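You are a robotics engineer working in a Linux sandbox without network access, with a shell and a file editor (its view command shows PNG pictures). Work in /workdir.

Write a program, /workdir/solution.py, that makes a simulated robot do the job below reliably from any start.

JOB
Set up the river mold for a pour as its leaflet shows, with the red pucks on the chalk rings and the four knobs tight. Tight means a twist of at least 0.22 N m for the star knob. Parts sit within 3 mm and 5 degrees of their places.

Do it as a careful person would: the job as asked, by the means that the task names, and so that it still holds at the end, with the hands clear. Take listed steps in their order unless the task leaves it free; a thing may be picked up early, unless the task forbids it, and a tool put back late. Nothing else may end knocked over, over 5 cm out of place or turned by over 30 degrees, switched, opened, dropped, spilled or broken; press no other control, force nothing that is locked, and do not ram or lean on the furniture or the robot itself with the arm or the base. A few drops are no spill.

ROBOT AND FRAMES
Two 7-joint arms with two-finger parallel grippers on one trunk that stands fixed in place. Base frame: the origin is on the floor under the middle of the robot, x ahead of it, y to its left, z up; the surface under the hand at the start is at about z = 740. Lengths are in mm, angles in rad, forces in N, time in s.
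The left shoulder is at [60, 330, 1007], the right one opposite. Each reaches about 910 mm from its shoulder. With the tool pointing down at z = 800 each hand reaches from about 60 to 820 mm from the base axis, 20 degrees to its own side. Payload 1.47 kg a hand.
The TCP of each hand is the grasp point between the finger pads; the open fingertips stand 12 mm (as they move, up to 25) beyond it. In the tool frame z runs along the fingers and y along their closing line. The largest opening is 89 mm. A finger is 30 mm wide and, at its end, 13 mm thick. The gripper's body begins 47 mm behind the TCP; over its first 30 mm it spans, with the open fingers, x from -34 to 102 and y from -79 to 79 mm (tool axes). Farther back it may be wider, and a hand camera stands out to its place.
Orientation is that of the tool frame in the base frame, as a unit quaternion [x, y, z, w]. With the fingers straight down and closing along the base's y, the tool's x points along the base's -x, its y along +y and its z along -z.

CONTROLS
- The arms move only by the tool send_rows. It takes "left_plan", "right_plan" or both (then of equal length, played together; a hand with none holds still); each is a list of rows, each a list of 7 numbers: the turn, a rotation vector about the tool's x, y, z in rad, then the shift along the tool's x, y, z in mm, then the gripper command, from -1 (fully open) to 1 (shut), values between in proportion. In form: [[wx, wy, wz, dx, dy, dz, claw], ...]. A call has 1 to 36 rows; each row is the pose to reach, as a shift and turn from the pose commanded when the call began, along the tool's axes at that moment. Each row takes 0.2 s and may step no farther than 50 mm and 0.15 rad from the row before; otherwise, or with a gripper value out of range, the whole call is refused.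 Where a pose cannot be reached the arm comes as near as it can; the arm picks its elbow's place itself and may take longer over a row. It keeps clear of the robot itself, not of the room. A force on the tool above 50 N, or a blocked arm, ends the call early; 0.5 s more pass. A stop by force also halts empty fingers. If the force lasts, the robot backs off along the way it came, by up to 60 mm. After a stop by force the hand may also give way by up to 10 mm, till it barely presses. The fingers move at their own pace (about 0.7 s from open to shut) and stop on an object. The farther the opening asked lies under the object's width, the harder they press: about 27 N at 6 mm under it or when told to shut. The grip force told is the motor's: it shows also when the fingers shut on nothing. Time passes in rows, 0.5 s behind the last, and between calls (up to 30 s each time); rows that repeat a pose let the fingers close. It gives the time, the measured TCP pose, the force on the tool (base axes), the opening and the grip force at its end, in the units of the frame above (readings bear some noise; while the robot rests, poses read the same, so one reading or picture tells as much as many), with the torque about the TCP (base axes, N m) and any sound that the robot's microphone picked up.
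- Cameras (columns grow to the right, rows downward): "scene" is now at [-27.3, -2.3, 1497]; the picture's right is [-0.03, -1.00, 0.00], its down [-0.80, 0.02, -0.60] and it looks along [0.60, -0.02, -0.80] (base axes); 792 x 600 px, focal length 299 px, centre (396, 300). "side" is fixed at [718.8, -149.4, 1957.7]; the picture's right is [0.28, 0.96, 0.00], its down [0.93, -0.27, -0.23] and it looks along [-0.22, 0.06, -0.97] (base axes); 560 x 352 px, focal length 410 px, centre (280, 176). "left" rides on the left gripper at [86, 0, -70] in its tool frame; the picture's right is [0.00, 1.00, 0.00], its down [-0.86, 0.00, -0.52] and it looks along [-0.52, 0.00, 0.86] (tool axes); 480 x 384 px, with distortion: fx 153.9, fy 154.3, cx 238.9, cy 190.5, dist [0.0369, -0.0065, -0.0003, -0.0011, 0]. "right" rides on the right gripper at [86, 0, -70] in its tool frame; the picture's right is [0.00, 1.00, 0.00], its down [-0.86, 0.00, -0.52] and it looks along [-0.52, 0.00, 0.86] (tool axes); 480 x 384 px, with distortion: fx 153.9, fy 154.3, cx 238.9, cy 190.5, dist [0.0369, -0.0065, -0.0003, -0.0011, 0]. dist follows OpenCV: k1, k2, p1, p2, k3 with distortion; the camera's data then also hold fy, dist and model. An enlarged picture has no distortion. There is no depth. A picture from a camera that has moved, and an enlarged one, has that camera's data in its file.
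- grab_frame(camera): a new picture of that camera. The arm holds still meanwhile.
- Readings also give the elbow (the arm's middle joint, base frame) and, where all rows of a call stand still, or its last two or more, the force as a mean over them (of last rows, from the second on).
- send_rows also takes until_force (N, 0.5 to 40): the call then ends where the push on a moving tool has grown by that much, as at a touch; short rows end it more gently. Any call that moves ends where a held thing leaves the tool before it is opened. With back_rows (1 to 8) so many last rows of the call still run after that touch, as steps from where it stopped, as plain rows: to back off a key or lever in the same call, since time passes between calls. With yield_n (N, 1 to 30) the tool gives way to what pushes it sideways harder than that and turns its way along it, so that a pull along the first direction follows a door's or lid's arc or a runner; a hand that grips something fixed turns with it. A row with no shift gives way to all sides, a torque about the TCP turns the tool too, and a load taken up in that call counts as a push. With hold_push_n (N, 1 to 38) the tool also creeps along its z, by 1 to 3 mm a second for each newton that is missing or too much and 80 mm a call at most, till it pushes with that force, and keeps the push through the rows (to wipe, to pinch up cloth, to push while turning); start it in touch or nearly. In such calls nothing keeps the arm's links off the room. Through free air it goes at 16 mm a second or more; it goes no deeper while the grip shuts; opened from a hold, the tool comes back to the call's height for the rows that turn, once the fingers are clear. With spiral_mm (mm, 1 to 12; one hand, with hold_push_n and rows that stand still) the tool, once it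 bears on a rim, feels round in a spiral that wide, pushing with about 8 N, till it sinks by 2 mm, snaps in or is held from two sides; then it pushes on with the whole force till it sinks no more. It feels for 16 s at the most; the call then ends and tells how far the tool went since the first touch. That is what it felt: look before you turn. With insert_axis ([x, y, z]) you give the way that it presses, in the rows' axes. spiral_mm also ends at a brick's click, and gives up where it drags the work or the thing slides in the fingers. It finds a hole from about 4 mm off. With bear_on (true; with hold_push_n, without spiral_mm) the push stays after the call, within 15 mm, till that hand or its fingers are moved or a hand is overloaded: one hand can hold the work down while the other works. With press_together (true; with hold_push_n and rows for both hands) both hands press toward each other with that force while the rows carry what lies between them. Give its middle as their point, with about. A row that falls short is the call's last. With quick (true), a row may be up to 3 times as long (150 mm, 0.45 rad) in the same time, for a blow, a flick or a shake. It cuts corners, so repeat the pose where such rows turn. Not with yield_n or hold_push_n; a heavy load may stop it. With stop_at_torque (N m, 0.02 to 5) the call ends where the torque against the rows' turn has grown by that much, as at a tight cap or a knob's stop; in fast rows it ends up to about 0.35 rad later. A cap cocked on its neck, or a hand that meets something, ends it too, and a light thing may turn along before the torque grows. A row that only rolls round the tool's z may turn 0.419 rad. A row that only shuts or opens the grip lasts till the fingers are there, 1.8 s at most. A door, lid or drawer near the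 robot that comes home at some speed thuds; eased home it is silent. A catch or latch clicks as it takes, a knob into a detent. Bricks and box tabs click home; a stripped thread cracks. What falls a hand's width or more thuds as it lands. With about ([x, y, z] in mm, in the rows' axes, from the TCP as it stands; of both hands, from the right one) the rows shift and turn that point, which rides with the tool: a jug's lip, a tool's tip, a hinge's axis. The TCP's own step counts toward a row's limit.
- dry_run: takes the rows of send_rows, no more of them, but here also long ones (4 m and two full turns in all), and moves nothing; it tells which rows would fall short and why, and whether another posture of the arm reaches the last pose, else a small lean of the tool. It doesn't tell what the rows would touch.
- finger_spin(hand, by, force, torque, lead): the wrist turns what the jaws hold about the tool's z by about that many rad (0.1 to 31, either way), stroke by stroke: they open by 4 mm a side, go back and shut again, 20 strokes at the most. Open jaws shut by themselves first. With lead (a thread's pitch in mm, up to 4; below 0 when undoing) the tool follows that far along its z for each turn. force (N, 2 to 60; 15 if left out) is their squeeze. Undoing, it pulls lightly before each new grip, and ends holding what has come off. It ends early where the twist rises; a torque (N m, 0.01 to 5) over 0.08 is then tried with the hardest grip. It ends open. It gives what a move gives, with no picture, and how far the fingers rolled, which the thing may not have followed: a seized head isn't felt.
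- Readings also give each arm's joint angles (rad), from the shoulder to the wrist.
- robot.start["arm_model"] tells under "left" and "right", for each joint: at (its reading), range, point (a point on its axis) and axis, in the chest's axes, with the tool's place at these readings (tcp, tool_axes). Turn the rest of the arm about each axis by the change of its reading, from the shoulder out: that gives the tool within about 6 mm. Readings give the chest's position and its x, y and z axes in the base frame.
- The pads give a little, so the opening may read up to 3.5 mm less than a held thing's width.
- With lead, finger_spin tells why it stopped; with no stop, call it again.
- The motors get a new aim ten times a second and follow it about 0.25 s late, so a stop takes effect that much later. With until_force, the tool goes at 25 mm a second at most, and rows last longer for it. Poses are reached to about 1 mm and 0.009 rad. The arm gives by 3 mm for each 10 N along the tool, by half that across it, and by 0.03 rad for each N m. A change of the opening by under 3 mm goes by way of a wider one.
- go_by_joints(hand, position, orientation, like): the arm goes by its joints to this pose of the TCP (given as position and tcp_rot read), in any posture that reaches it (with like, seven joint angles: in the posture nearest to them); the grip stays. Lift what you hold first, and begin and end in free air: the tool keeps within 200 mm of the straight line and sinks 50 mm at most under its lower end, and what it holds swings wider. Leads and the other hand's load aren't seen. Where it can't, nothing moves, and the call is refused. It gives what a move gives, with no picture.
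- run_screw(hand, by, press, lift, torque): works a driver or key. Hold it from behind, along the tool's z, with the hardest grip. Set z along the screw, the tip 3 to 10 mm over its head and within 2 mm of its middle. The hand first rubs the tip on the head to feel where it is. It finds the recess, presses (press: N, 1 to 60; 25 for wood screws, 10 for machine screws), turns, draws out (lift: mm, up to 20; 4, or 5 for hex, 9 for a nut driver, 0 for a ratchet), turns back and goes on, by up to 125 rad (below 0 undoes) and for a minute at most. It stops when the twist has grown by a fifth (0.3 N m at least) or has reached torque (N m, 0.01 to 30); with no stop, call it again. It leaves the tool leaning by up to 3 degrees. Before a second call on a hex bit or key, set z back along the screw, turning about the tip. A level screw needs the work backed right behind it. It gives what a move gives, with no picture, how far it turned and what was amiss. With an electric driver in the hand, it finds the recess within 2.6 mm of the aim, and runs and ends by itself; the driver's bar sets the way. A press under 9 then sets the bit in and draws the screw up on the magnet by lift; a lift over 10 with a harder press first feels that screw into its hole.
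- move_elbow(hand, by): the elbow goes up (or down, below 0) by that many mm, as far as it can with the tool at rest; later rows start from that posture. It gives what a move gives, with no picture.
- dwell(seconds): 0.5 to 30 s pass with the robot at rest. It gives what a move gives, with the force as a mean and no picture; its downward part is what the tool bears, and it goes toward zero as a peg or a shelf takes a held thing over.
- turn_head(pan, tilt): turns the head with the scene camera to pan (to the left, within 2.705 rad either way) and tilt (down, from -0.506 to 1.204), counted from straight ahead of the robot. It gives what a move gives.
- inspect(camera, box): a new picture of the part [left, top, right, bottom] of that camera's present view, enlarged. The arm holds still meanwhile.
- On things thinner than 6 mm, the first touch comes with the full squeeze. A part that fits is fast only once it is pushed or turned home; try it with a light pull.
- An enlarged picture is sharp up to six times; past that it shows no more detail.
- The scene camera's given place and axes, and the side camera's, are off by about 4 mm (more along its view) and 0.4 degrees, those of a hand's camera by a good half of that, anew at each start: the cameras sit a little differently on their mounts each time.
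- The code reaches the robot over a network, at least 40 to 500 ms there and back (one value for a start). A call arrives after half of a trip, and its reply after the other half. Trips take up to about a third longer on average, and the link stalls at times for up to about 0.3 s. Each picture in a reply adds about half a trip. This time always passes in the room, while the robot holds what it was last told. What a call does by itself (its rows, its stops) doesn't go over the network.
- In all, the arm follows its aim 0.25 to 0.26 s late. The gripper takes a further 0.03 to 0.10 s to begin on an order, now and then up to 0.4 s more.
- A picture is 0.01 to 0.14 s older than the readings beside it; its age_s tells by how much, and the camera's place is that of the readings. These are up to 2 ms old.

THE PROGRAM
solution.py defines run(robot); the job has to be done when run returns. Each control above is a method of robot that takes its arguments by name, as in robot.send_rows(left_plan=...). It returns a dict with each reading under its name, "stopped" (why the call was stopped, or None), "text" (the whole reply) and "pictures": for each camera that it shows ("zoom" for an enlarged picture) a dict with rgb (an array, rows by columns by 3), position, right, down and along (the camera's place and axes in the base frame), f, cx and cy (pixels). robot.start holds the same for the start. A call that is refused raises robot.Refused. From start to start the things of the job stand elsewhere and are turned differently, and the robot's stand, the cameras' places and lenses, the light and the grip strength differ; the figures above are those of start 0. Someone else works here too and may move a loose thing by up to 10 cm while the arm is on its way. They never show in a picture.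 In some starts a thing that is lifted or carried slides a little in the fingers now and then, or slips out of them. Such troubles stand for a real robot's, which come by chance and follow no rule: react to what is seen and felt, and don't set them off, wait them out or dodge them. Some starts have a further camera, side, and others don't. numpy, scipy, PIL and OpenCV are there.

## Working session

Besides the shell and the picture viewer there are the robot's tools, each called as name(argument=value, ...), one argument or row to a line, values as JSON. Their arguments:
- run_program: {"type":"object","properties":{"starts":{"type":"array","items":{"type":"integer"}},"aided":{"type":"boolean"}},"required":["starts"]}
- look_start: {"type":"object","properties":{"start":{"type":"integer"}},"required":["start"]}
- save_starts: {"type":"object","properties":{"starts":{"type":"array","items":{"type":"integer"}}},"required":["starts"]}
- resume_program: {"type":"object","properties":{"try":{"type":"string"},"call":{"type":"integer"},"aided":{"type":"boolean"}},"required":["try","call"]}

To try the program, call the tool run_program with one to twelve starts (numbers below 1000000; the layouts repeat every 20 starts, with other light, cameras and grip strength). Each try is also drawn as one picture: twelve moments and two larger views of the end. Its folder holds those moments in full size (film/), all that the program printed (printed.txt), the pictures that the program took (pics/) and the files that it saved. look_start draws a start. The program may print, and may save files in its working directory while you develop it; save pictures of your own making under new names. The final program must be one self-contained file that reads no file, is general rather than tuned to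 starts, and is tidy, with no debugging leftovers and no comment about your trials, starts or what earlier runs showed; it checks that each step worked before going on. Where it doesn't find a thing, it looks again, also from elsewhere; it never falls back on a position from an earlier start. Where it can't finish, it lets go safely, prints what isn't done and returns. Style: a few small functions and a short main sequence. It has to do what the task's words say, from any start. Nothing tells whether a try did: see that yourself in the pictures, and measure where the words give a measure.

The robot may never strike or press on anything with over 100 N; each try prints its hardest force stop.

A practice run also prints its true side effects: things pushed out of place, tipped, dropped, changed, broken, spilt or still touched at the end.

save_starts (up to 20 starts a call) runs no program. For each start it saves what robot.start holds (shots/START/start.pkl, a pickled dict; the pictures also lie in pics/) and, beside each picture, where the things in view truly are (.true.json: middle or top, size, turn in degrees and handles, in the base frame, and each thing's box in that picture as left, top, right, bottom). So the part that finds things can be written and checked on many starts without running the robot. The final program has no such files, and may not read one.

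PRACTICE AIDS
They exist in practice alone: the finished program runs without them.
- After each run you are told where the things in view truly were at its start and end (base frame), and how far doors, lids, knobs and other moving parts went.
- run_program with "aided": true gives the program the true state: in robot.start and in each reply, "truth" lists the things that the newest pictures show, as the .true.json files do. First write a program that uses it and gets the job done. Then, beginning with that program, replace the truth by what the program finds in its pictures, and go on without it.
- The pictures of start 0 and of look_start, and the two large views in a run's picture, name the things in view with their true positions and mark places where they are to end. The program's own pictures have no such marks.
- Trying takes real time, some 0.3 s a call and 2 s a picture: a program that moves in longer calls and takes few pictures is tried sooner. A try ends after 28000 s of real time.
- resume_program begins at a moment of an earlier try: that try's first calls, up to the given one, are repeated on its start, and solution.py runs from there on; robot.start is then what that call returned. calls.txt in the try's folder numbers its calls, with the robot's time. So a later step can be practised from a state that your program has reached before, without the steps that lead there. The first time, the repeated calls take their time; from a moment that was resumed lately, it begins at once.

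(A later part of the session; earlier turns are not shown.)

```bash
cd /workdir; ls -la . src dev; wc -l src/*.py; cat build.sh; cat src/a_geom.py
```

```text
.:
total 108
drwxr-xr-x  9 agent agent  4096 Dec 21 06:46 .
drwxr-xr-x 22 root  root   4096 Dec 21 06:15 ..
drwxr-xr-x  2 agent agent  4096 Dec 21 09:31 __pycache__
-rwxr-xr-x  1 agent agent   613 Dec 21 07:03 build.sh
drwxr-xr-x  2 agent agent  4096 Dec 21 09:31 dev
drwxr-xr-x  2 agent agent  4096 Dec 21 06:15 pics
drwxr-xr-x 31 agent agent  4096 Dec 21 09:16 runs
drwxr-xr-x 22 agent agent  4096 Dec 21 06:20 shots
-rw-r--r--  1 agent agent 65875 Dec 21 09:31 solution.py
drwxr-xr-x  2 agent agent  4096 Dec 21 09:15 src
drwxr-xr-x  3 agent agent  4096 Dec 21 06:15 start0

dev:
total 18220
drwxr-xr-x 2 agent agent     4096 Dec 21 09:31 .
drwxr-xr-x 9 agent agent     4096 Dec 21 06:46 ..
-rw-r--r-- 1 agent agent  1366652 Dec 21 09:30 a.png
-rw-r--r-- 1 agent agent  1025671 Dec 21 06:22 b.png
-rw-r--r-- 1 agent agent 12024588 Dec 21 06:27 ba.pkl
-rw-r--r-- 1 agent agent     3970 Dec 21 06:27 ba.py
-rw-r--r-- 1 agent agent     1996 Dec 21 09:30 drops.py
-rw-r--r-- 1 agent agent      389 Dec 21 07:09 ed.py
-rw-r--r-- 1 agent agent     1139 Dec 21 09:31 h.py
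-rw-r--r-- 1 agent agent      657 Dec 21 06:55 layouts.py
-rw-r--r-- 1 agent agent     2208 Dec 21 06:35 lib0.py
-rwxr-xr-x 1 agent agent      427 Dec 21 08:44 log.sh
-rw-r--r-- 1 agent agent      769 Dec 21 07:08 m.py
-rw-r--r-- 1 agent agent      658 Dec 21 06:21 ov.py
-rw-r--r-- 1 agent agent  2091501 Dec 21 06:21 ov0.png
-rw-r--r-- 1 agent agent  2062529 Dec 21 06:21 ov1.png
-rw-r--r-- 1 agent agent     1094 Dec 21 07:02 p1.txt
-rw-r--r-- 1 agent agent     1065 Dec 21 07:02 p2.txt
-rw-r--r-- 1 agent agent     2106 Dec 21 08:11 plan.py
-rw-r--r-- 1 agent agent      250 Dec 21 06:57 plates.pkl
-rw-r--r-- 1 agent agent     1264 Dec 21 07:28 t.py
-rw-r--r-- 1 agent agent      894 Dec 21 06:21 tr.py
-rw-r--r-- 1 agent agent     1375 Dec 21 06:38 tv.py
-rw-r--r-- 1 agent agent     1086 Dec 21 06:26 u.py

src:
total 92
drwxr-xr-x 2 agent agent  4096 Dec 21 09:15 .
drwxr-xr-x 9 agent agent  4096 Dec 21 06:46 ..
-rw-r--r-- 1 agent agent  9168 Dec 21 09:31 a_geom.py
-rw-r--r-- 1 agent agent 15996 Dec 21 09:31 b_vision.py
-rw-r--r-- 1 agent agent  8148 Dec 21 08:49 c_arm.py
-rw-r--r-- 1 agent agent 11502 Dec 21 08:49 d_bench.py
-rw-r--r-- 1 agent agent  2929 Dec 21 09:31 dbg.py
-rw-r--r-- 1 agent agent  8642 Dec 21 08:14 e_1plan.py
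-rw-r--r-- 1 agent agent  7220 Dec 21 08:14 e_2handle.py
-rw-r--r-- 1 agent agent  2245 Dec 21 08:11 f_main.py
-rw-r--r-- 1 agent agent  1000 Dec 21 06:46 x1.py
-rw-r--r-- 1 agent agent  2528 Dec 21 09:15 x2.py
  209 src/a_geom.py
  268 src/b_vision.py
  165 src/c_arm.py
  215 src/d_bench.py
   35 src/dbg.py
  183 src/e_1plan.py
  165 src/e_2handle.py
   58 src/f_main.py
   18 src/x1.py
   34 src/x2.py
 1350 total
#!/bin/bash
# build.sh [stages] [state.pkl] [extra.py] -> solution.py with debug lines
cd /workdir/src
cat a_geom.py dbg.py b_vision.py c_arm.py d_bench.py e_*.py f_*.py > ../solution.py
echo "STAGES = ${1:-9}" >> ../solution.py
if [ -n "$2" ] && [ "$2" != "-" ]; then python3 -c "
import sys,zlib,base64,glob
print('RESUME =',repr(base64.b64encode(zlib.compress(open(glob.glob('/workdir/runs/'+sys.argv[1])[0],'rb').read())).decode()))" "$2" >> ../solution.py; else echo "RESUME = None" >> ../solution.py; fi
[ -n "$3" ] && cat "$3" >> ../solution.py
python3 -m py_compile ../solution.py && wc -l ../solution.py
"""Sets up the river mold: walls, slabs, pucks, clamp bars, knobs and level, in the leaflet's order.

Lengths are in mm and angles in rad. A pose is a 4 x 4 matrix. A part's frame lies in the middle of
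its top face with x along the part; the mold's frame lies in the middle of the base plate's top face,
with y along the plate and the level's pocket toward -x.
"""
import functools
import itertools
import math

import cv2
import numpy as np
from scipy.interpolate import PchipInterpolator
from scipy.optimize import least_squares
from scipy.spatial import cKDTree
from scipy.spatial.transform import Rotation

PI = math.pi
TABLE = 740.0
ROOMY = 25.0
UP = np.array([0.0, 0.0, 1.0])


# ---------------------------------------------------------------- poses

def pose(position=(0, 0, 0), turn=(0, 0, 0)):
    matrix = np.eye(4)
    matrix[:3, :3] = Rotation.from_rotvec(turn).as_matrix()
    matrix[:3, 3] = position
    return matrix


def flat(x=0.0, y=0.0, z=0.0, yaw=0.0):
    return pose((x, y, z), (0, 0, yaw))


def nudged(frame, step):
    """The frame shifted by step[:3] and turned by step[3:], in its own axes."""
    return frame @ pose(step[:3], step[3:])


def offset(frame, other):
    """The step that leads from one frame to the other."""
    between = inverse(frame) @ other
    return np.r_[between[:3, 3], Rotation.from_matrix(between[:3, :3]).as_rotvec()]


def inverse(frame):
    return np.linalg.inv(frame)


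def carry_points(frame, points):
    return np.asarray(points) @ frame[:3, :3].T + frame[:3, 3]


def raised(frame, by):
    return flat(z=by) @ frame


def yaw_of(frame):
    return math.atan2(frame[1, 0], frame[0, 0])


def wrap(angle, period=2 * PI):
    return (angle + period / 2) % period - period / 2


def norm(vectors):
    return np.linalg.norm(vectors, axis=-1)


def apart(frame, other):
    return norm(frame[:2, 3] - other[:2, 3])


def box(frame, low, high):
    """A solid: the pose of its middle and its half sizes."""
    low, high = np.array(low, float), np.array(high, float)
    return frame @ pose((low + high) / 2), np.abs(high - low) / 2


# ---------------------------------------------------------------- the kit

def rectangle(half_x, half_y):
    return np.array([(-half_x, -half_y), (half_x, -half_y), (half_x, half_y), (-half_x, half_y)], float)


def circle(radius, x=0.0, y=0.0, count=24):
    angles = np.arange(count) * 2 * PI / count
    return np.c_[x + radius * np.cos(angles), y + radius * np.sin(angles)]


def along_outline(outline, spacing):
    """Points along a closed outline and its direction at each."""
    points, directions = [], []
    for start, end in zip(outline, np.roll(outline, -1, axis=0)):
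        length = norm(end - start)
        count = max(1, round(length / spacing), 3 * (length > 10))
        points += [start + (end - start) * (i + 0.5) / count for i in range(count)]
        directions += [(end - start) / length] * count
    return np.array(points), np.array(directions)


def prism_edges(outline, depth, rounding):
    """Points on a prism's edges, each as: place, direction, the normals of its two faces, and whether it
    is rounded, so that it shows only against what lies behind it."""
    edges, size = [], np.abs(outline).max()
    for point, way in zip(*along_outline(outline, np.interp(size, (20, 160), (2, 6)))):
        outward = np.array([way[1], -way[0], 0])
        for z, face in ((0, UP), (-depth, -UP)):
            edges.append((*(*point, z) - 0.3 * rounding * (outward + face), *way, 0, *face, *outward, rounding > 0))
    ways = np.roll(outline, -1, axis=0) - outline
    for corner, before, after in zip(outline, np.roll(ways, 1, axis=0), ways):
        is_round, turn = size < 30, np.linalg.det([before, after]) / norm(before) / norm(after)
        if turn > 0.2 and (is_round or min(norm(before), norm(after)) > 10):
            faces = [np.array([way[1], -way[0], 0]) / norm(way) for way in (before, after)]
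            edges += [(*corner, -z, *UP, *faces[0], *faces[1], is_round) for z in np.arange(3, depth - 2, 4)]
    return edges


def drawn_edges(outline, z=0.0, face=UP):
    spacing = np.interp(np.ptp(outline, axis=0).max(), (40, 320), (2, 6))
    return [(*point, z, *way, 0, *face, *face, False) for point, way in zip(*along_outline(outline, spacing))]


class Shape:
    """A prism, with its colours (the top's first) and the points of its edges that a camera may see."""

    def __init__(self, name, outline, height, colours, stands_out, period, marks=(), spots=(), side=None, rounding=0.0):
        self.name, self.outline, self.height, self.period = name, np.array(outline, float), height, period
        self.colours, self.stands_out = np.reshape(colours, (-1, 3)), np.array(stands_out, np.float32)
        self.half = np.abs(self.outline).max(axis=0)
        self.is_long = self.half[0] > 30
        self.middle = pose((0, 0, -height / 2))
        self.spots = np.array(spots, float).reshape(-1, 2)
        rim, ways = along_outline(self.outline, 1.0)
        self.rim, self.outward = cKDTree(rim), ways[:, ::-1] * (1, -1)
        self.edges = np.array(sum(marks, prism_edges(self.outline, side or height, rounding)), float)
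        self.points, self.ways = self.edges[:, :3], self.edges[:, 3:6]

    def shown_from(self, eye, chosen=slice(None)):
        """Which edge points show to a camera at that place in the shape's frame."""
        edges = self.edges[chosen]
        rays = eye[..., None, :] - edges[:, :3]
        a, b = [np.einsum("...ij,ij->...i", rays, face) / norm(rays) for face in (edges[:, 6:9], edges[:, 9:12])]
        return (np.maximum(a, b) > 0.03) & ~((edges[:, 12] > 0) & (np.minimum(a, b) > 0.1))

    def corners(self, frame, margin=0.0):
        x, y = self.half + margin
        return carry_points(frame, list(itertools.product((-x, x), (-y, y), (margin, -self.height - margin))))

    def solid(self, frame):
        return box(frame, (*-self.half, -self.height), (*self.half, 0))

    def clearance(self, frame, points):
        """How far the points keep from the shape."""
        local = carry_points(inverse(frame @ self.middle), points)
        local = local[(np.abs(local) < np.r_[self.half, self.height / 2] + ROOMY).all(axis=1)]
        beside, nearest = self.rim.query(local[:, :2])
        beside *= np.sign(((local[:, :2] - self.rim.data[nearest]) * self.outward[nearest]).sum(axis=1))
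        return np.maximum(beside, np.abs(local[:, 2]) - self.height / 2).min(initial=ROOMY)


def long_wall_outline():
    notched = [(155, 6), (142.6, 6), (142.6, 2), (129.4, 2), (129.4, 6)]
    return [(-155, -6), (155, -6)] + notched + [(-x, y) for x, y in reversed(notched)]


def slab_outline():
    widths = {-129: 44.2, -100: 42.2, -75: 38.3, -44: 33.4, -20: 36.8, 0: 43.4, 22: 46.7,
              52: 46.0, 80: 46.6, 100: 43.2, 129: 35.0}
    x = np.linspace(129, -129, 44)
    live_edge = np.c_[x, PchipInterpolator(list(widths), list(widths.values()))(x) - 23.4]
    return [(-129, -23.4), (129, -23.4), *live_edge]


def knob_outline():
    angles = np.arange(40) * 2 * PI / 40
    return (14.9 + 2.5 * np.sin(5 * angles))[:, None] * np.c_[np.cos(angles), np.sin(angles)]


def groove_outline():
    quarter = [(72.6, 155.6), (59.4, 155.6), (59.4, 142.6)]
    half = quarter + [(-x, y) for x, y in reversed(quarter)]
    return np.array(half + [(-x, -y) for x, y in half])


BRIGHT, REDDISH = (0.33, 0.33, 0.33), (1.5, -1.5, 0)
PLATE = Shape("base plate", rectangle(112, 168), 19, (1, 1, 1), BRIGHT, 2 * PI, side=18,
              marks=map(drawn_edges, [groove_outline(), rectangle(59.4, 129.4), circle(13.6, -93)]))
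LONG_WALL = Shape("long wall", long_wall_outline(), 44, (1.1, 1.1, 1.1), BRIGHT, 2 * PI,
                  spots=[(x, 4) for x in (-139, -136, -133, 133, 136, 139)])
SHORT_WALL = Shape("short wall", rectangle(63.5, 6), 44, (1.1, 1.1, 1.1), BRIGHT, PI)
SLAB = Shape("slab", slab_outline(), 22, (0.51, 0.38, 0.3), REDDISH, 2 * PI,
             marks=[drawn_edges(circle(r, x, -8.3)) for x in (-75, 75) for r in (13.9, 15.3)],
             spots=[circle(14.6, x, -8.3) for x in (-75, 75)])
PUCK = Shape("puck", circle(13.1), 22, [(0.86, 0.28, 0.26), (0.5, 0.11, 0.1)], REDDISH, 0, rounding=1.5)
BAR = Shape("clamp bar", rectangle(106, 13), 16, (0.91, 0.77, 0.6), (1, 0, -0.3), PI,
            marks=[drawn_edges(circle(5, x, count=12), *face) for x in (-90, 90) for face in ((0, UP), (-16, -UP))],
            spots=[circle(2, x) for x in (-90, 90)])
KNOB = Shape("knob", knob_outline(), 20, [(0.19, 0.2, 0.19), (0.6, 0.42, 0.15)], (0, -1.5, 0), 2 * PI / 5, side=10,
             marks=[drawn_edges(circle(5, count=16)), *[drawn_edges(circle(r), -20, -UP) for r in (4, 8.5)]])
LEVEL = Shape("level", circle(13.1), 15, [(0.94, 0.98, 0.33), (0.85, 0.72, 0.15)], (0.6, 0.6, -1.2), 0, rounding=1.5,
              marks=[drawn_edges(circle(r)) for r in (4.9, 5.5)])
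STUD = Shape("stud", circle(4, count=12), 72.5, (0.8, 0.8, 0.8), BRIGHT, 0)
NUT = Shape("nut", circle(7.5, count=12), 44, (0.8, 0.8, 0.8), BRIGHT, 0)
LEAFLET_FOOT = Shape("leaflet", rectangle(210, 12), 1, (1, 1, 1), BRIGHT, PI)
KIT = {LONG_WALL: 2, SHORT_WALL: 2, SLAB: 2, PUCK: 4, BAR: 2, KNOB: 4, LEVEL: 1}
```

```bash
cd /workdir; cat src/b_vision.py
```

```text
# ---------------------------------------------------------------- seeing

class Picture:
    """An enlarged (undistorted) picture; frame is its camera's pose, with x right, y down and z along."""

    def __init__(self, data, mount=np.eye(4), white=(210, 210, 210)):
        self.given, self.arm_solids = np.eye(4), []
        self.given[:3, :3] = Rotation.from_matrix(np.c_[data["right"], data["down"], data["along"]]).as_matrix()
        self.given[:3, 3] = data["position"]
        self.frame = self.given @ mount
        self.f, self.centre = data["f"], np.array([data["cx"], data["cy"]], float)
        self.size = np.array(data["rgb"].shape[1::-1])
        self.image = cv2.GaussianBlur(data["rgb"].astype(np.float32), (0, 0), 0.8) / np.float32(white)

    def project(self, points):
        local = carry_points(inverse(self.frame), points)
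        return self.centre + self.f * local[..., :2] / np.maximum(local[..., 2:], 1e-3)

    def holds(self, pixels, margin=3):
        return ((pixels > margin) & (pixels < self.size - margin)).all(axis=-1)

    def colours(self, pixels):
        pixels = np.clip(pixels - 0.5, -9, 9999).astype(np.float32)
        return cv2.remap(self.image, pixels[..., 0], pixels[..., 1], cv2.INTER_LINEAR, borderMode=cv2.BORDER_REPLICATE)

    def sees(self, points, solids):
        """Which points lie in the picture with none of the solids before them."""
        seen = self.holds(self.project(points))
        for frame, half in (*solids, *self.arm_solids):
            into = inverse(frame)
            start = carry_points(into, points)
            ray = carry_points(into, self.frame[:3, 3]) - start + 1e-9
            first, second = (-half - start) / ray, (half - start) / ray
            enters = np.maximum(np.minimum(first, second).max(axis=1), 1.5 / norm(ray))
            leaves = np.maximum(first, second).min(axis=1)
            seen &= (enters > leaves) | (leaves > 1)
        return seen


def edge_profiles(shape, frame, pictures, solids, reach):
    """For each visible edge point: how a step of the frame moves it across its edge (in pixels), the
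    contrast found across that edge, and the size of a pixel there."""
    slopes, profiles, pixel_sizes = [np.zeros((0, 6))], [np.zeros((0, 2 * reach + 1))], [np.zeros(0)]
    for picture in pictures:
        eye = carry_points(inverse(frame), picture.frame[:3, 3])
        keep = shape.shown_from(eye) & picture.sees(carry_points(frame, shape.points), solids)
        if not keep.any():
            continue
        points = shape.points[keep]
        pixels = picture.project(carry_points(frame, points))
        along = picture.project(carry_points(frame, points + 0.1 * shape.ways[keep])) - pixels
        along /= norm(along)[:, None] + 1e-9
        across = along[:, ::-1] * (1, -1)
        moved = [picture.project(carry_points(nudged(frame, step), points)) for step in np.eye(6) * 1e-4]
        slopes.append(((np.array(moved) - pixels) * across).sum(axis=2).T / 1e-4)
        line = pixels[:, None] + across[:, None] * np.arange(-reach - 1, reach + 2)[:, None]
        colours = sum(picture.colours(line + k * along[:, None]) for k in (-1.5, 0, 1.5)) / 3
        profiles.append(norm(colours[:, 2:] - colours[:, :-2]) / np.sqrt(norm(colours[:, 1:-1]) + 0.1))
        pixel_sizes.append(norm(points - eye) / picture.f)
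    return np.vstack(slopes), np.vstack(profiles), np.concatenate(pixel_sizes)


def edge_peaks(profiles):
    """The strength (0 to 1) of the edges in contrast profiles, and where exactly they lie."""
    left, middle, right = profiles[:, :-2], profiles[:, 1:-1], profiles[:, 2:]
    is_peak = (middle >= left) & (middle > right) & (middle > 0.015)
    shift = 0.5 * (left - right) / np.minimum(left - 2 * middle + right, -1e-9)
    return is_peak * middle / (middle + 0.08), np.arange(middle.shape[1]) - middle.shape[1] // 2 + shift * is_peak


def best_step(slopes, strength, spread):
    """The step within the spread that puts the most edge points on edges, searched coarse to fine."""
    best, width = np.zeros(6), 2.0 * spread
    gain = np.sqrt((slopes ** 2).mean(axis=0))
    rows, middle = np.arange(len(slopes)), strength.shape[1] // 2
    for _ in range(3):
        axes = np.argsort(-width * gain)[:3]
        counts = np.zeros(6, int)
        counts[axes] = np.minimum(np.ceil(width * gain)[axes], 7)
        pitch = width / np.maximum(counts, 1)
        steps = best + np.array(list(itertools.product(*[range(-n, n + 1) for n in counts]))) * pitch
        soft = strength.copy()
        tolerance = max(1, round(0.7 * (pitch * gain).max()))
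        for _ in range(tolerance):
            beside = np.maximum(np.roll(soft, 1, axis=1), np.roll(soft, -1, axis=1))
            soft = np.maximum(soft, beside * 0.6 ** (1 / tolerance))
        columns = np.clip(np.rint(steps @ slopes.T).astype(int) + middle, 0, 2 * middle)
        score = soft[rows, columns].mean(axis=1) - 0.004 * ((steps / spread) ** 2).sum(axis=1)
        best, width = steps[score.argmax()], np.where(counts > 0, 1.5 * pitch, width)
        if (width * gain).max() < 2:
            break
    return best


def fit(shape, guess, spread, pictures, solids=()):
    """The pose near the guess at which the shape's edges match the pictures, and the share that does.
    The spread tells, for each of the frame's shifts and turns, how far off the guess may be."""
    spread, frame = np.array(spread, float), guess
    slopes = edge_profiles(shape, frame, pictures, solids, 1)[0]
    if len(slopes) < 10:
        return guess, 0.0
    reach = int(min(2.5 * np.percentile(norm(slopes * spread), 90) + 4, 150))
    slopes, profiles, _ = edge_profiles(shape, frame, pictures, solids, reach)
    frame = nudged(frame, best_step(slopes, edge_peaks(profiles)[0], spread))
    for window in (2.5, 1.5, 1.0, 0.8):
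        slopes, profiles, pixel_sizes = edge_profiles(shape, frame, pictures, solids, 8)
        if len(slopes) < 10:
            return guess, 0.0
        strength, places = edge_peaks(profiles)
        scale = window * np.maximum(1, 0.3 / pixel_sizes)[:, None]
        weights = strength / (1 + (places / scale) ** 2) ** 2
        rows, chosen = np.arange(len(slopes)), weights.argmax(axis=1)
        weights, misses = weights[rows, chosen], places[rows, chosen]
        trusted = slopes.T * weights * np.minimum(1, pixel_sizes / 0.5) ** 2
        pull = trusted @ misses + offset(frame, guess) / spread ** 2
        frame = nudged(frame, np.linalg.solve(trusted @ slopes + np.diag(spread ** -2), pull))
    telling = slopes[:, :2] ** 2 * pixel_sizes[:, None] ** 2 + 0.01
    return frame, (np.minimum(weights / 0.3, 1) @ telling / telling.sum(axis=0)).prod() ** 0.5


def colour_match(colour, colours, shading=0.35):
    """From 0 to 1: how like the colour the colours are."""
    ratio = np.log((colours + 0.08) / (colour + 0.08))
    shade = ratio.mean(axis=-1)
    return np.exp(-(shade / shading) ** 2 - (norm(ratio - shade[..., None]) / 0.3) ** 2)


def top_colours(shape, frame, pictures, solids=()):
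    rim, ways = along_outline(shape.outline, 8)
    points = carry_points(frame, np.c_[rim + 4.5 * ways[:, ::-1] * (-1, 1), np.zeros(len(rim))])
    return np.vstack([p.colours(p.project(points)[None])[0][p.sees(points, solids)] for p in pictures])


def plan_view(pictures, area, z, pitch):
    """The pictures laid out on the plane at height z, with x down the rows and y along the columns."""
    x, y = np.meshgrid(np.arange(*area[0], pitch), np.arange(*area[1], pitch), indexing="ij")
    points = np.stack([x, y, np.full_like(x, z)], axis=-1)
    view, best = np.zeros(points.shape, np.float32), np.full(x.shape, -np.inf)
    for picture in pictures:
        pixels = picture.project(points)
        depth = np.minimum(pixels, picture.size - pixels).min(axis=-1)
        view[depth > best] = picture.colours(pixels)[depth > best]
        best = np.maximum(best, depth)
    return view


def candidates(shape, pictures, area, z):
    """Level poses with the top at height z at which the shape's outline and colour show best."""
    pitch = 2.0 if shape.half.max() > 30 else 1.0
    size = int(norm(shape.half) / pitch) + 2
    area = np.array(area, float) + np.array([-size, size]) * pitch
    view = plan_view(pictures, area, z, pitch)
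    relief = cv2.GaussianBlur(view @ shape.stands_out, (0, 0), 0.7)
    slope = np.stack(np.gradient(relief), axis=-1)
    slope = cv2.GaussianBlur(slope / (norm(slope)[..., None] + 0.04), (0, 0), 0.7)
    features = np.dstack([slope, colour_match(shape.colours[0], view)]).astype(np.float32)
    rim, ways = along_outline(shape.outline, pitch)
    inward = ways[:, ::-1] * (-1, 1)
    period = PI if shape is LONG_WALL else shape.period
    scores, yaws = 0.0, 0.0
    for yaw in np.arange(0, period or 1e-3, 2.5 * pitch / norm(shape.half)):
        turn = flat(yaw=yaw)[:2, :2]
        template = np.zeros((2 * size + 1, 2 * size + 1, 3), np.float32)
        for depth, values in ((0, np.c_[inward @ turn.T, np.zeros(len(rim))]), (4.5, (0, 0, 0.4))):
            cells = np.rint((rim + depth * inward) @ turn.T / pitch).astype(int) + size
            np.add.at(template, tuple(cells.T), np.divide(values, len(rim)))
        score = cv2.matchTemplate(features, template, cv2.TM_CCORR)
        scores, yaws = np.maximum(scores, score), np.where(score > scores, yaw, yaws)
    tops = np.argwhere((scores == cv2.dilate(scores, np.ones((11, 11)))) & (scores > 0.4))
    tops = sorted(map(tuple, tops), key=lambda cell: -scores[cell])
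    return [flat(*(area[:, 0] + (np.array(cell) + size) * pitch), z, yaws[cell]) for cell in tops]


def spot_contrast(shape, frame, pictures, solids):
    """How much the shape's notches, holes or rings stand out from its top."""
    points = carry_points(frame, np.c_[shape.spots, np.zeros(len(shape.spots))])
    spots = np.vstack([p.colours(p.project(points)[None])[0][p.sees(points, solids)] for p in pictures])
    top = top_colours(shape, frame, pictures, solids)
    return norm(spots - np.median(top, axis=0)).mean() if len(spots) and len(top) else 0.0


def likeness(shape, frame, share, pictures, solids):
    """From 0 to 1: how sure it is that the shape lies there, by its edges and its colour."""
    colours = top_colours(shape, frame, pictures, solids)
    return share * np.minimum(colour_match(shape.colours[0], colours) / 0.4, 1).mean() if len(colours) else 0.0


def settle(shape, guess, pictures, solids, play=2.5):
    """The pose of a part that stands upright within the play of the guess, and the share of its edges that fit."""
    spread = (play, play, 0.4, 0.003, 0.003, 0.8 * play / norm(shape.half) if shape.period else 1e-3)
    frame, share = fit(shape, guess, spread, pictures, solids)
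    return flat(*frame[:2, 3], guess[2, 3], yaw_of(frame)), share



# ---------------------------------------------------------------- finding a part in any pose

def clue_maps(shape, picture, things):
    """The picture's edges that no known thing explains, as complex numbers with twice their angle, and
    where it has the shape's colours."""
    slope = cv2.Sobel(picture.image, -1, 1, 0) + 1j * cv2.Sobel(picture.image, -1, 0, 1)
    tensor = (slope ** 2).sum(axis=2) / 16 / (norm(picture.image) + 0.1)
    strength = np.sqrt(np.abs(tensor))
    ridge = cv2.Canny(*[(2000 * part(np.sqrt(tensor))).astype(np.int16) for part in (np.real, np.imag)], 30, 50, L2gradient=True)
    for thing in things:
        edges = thing.shape.edges[thing.shape.shown_from(carry_points(inverse(thing.frame), picture.frame[:3, 3]))]
        ends = [picture.project(carry_points(thing.frame, edges[:, :3] + s * edges[:, 3:6])) for s in (-3, 3)]
        cv2.polylines(ridge, np.stack(ends, axis=1).clip(-9999, 9999).astype(np.int32), False, 0, 4)
    tint = np.max([colour_match(colour, picture.image, 0.6) for colour in shape.colours], axis=0)
    edges = (ridge > 0) * tensor / (strength + 1e-6) / (strength + 0.04)
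    return np.dstack([edges.real, edges.imag, np.minimum(tint / 0.5, 1)]).astype(np.float32)


def pose_scores(shape, middles, turns, pictures, maps, chosen):
    """How well the shape matches the clue maps, for many poses of its middle at once."""
    points, scores = shape.points[chosen] - shape.middle[:3, 3], 0.0
    for picture, clues in zip(pictures, maps):
        axes = (turns.as_matrix().transpose(0, 2, 1) @ picture.frame[:3, :3]).astype(np.float32)
        origins = carry_points(inverse(picture.frame), middles).astype(np.float32)[:, None]
        shown = shape.shown_from(shape.middle[:3, 3] - (axes * origins).sum(axis=2), chosen)
        local, ways = np.float32([points, 0.7 * points[::-1]]).reshape(-1, 3) @ axes + origins, np.float32(shape.ways[chosen]) @ axes
        rays = local[..., :2] / np.maximum(local[..., 2:], 1)
        found = cv2.remap(clues, np.float32(picture.f * rays + picture.centre - 0.5), None, cv2.INTER_LINEAR)
        count = len(chosen)
        x, y = np.moveaxis(ways[..., :2] - rays[:, :count] * ways[..., 2:], -1, 0)
        agreement = (found[:, :count, 0] * (y * y - x * x) - found[:, :count, 1] * 2 * x * y) / (x * x + y * y + 1e-6)
        scores += (agreement.clip(-0.1, 0.8) * shown).sum(axis=1) / (shown.sum(axis=1) + 1) + 0.6 * found[:, count:, 2].mean(axis=1)
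    return scores / len(pictures)


def random_rests(shape, site, radius, count, random):
    """Middles and turns in which the shape may have come to rest near the site."""
    rolls = np.where(random.random(count) < 0.7, random.integers(4, size=count), 4 * random.random(count)) * PI / 2
    pitches = random.normal(size=count) * random.choice([0.02, 15 / shape.half[0] if shape.is_long else 0.1], count)
    turns = Rotation.from_euler("xyz", np.c_[rolls, pitches, random.uniform(0, 2 * PI, count)])
    lowest = np.abs(turns.as_matrix()[:, 2]) @ np.r_[shape.half, shape.height / 2]
    heights = TABLE + lowest + random.choice([0, 0, PLATE.height, 40, 57], count) * random.uniform(0.6, 1.2, count)
    return np.c_[site[:2] + random.uniform(-radius, radius, (count, 2)), heights], turns


def hunt(shape, pictures, things, site, radius):
    """Poses near the site, best first, in which the shape matches the pictures however it lies. Many
    random poses are scored on blurred clues; the best of each neighbourhood are varied as the blur shrinks."""
    random = np.random.default_rng(0)
    clues = [clue_maps(shape, picture, things) for picture in pictures]
    middles, turns = random_rests(shape, site, radius, 150000, random)
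    levers = np.maximum(np.r_[shape.height / 2, shape.half[0], shape.half[0]], shape.half[1])
    for blur in (6, 5, 4, 3, 3, 2, 2, 1.5, 1, 1):
        maps = []
        for picture, clue in zip(pictures, clues):
            sigma = max(blur * picture.f / norm(picture.frame[:3, 3] - (*site[:2], TABLE)), 0.8)
            maps.append(cv2.GaussianBlur(clue, (0, 0), sigma) * np.float32([2.5 * sigma, 2.5 * sigma, 1]))
        chosen = random.choice(len(shape.points), 64 if blur > 3 else 128)
        scores = np.concatenate([pose_scores(shape, middles[i:i + 5000], turns[i:i + 5000], pictures, maps, chosen)
                                 for i in range(0, len(middles), 5000)])
        order = np.argsort(-scores)[:5000]
        axes = turns[order].as_matrix()
        cells = np.rint(np.c_[middles[order] / max(15, shape.half[0] / 3), axes[:, :, 2], axes[:, :, 1] * shape.is_long])
        best = order[np.sort(np.unique(cells, axis=0, return_index=True)[1])][:int(50 * blur)]
        frames = [pose(middles[i], turns[i].as_rotvec()) @ inverse(shape.middle) for i in best[:8]]
        DBG.scores = scores[best[:8]]  #DBG
        parents = np.repeat(best, 12000 // len(best))
        steps = random.normal(size=(len(parents), 6)) * blur * random.random((len(parents), 1))
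        steps[::12000 // len(best)] = 0
        middles = middles[parents] + turns[parents].apply(steps[:, :3] * (1 + 3 * shape.is_long, 1, 1))
        turns = turns[parents] * Rotation.from_rotvec(1.5 * steps[:, 3:] / levers)
    return frames
```

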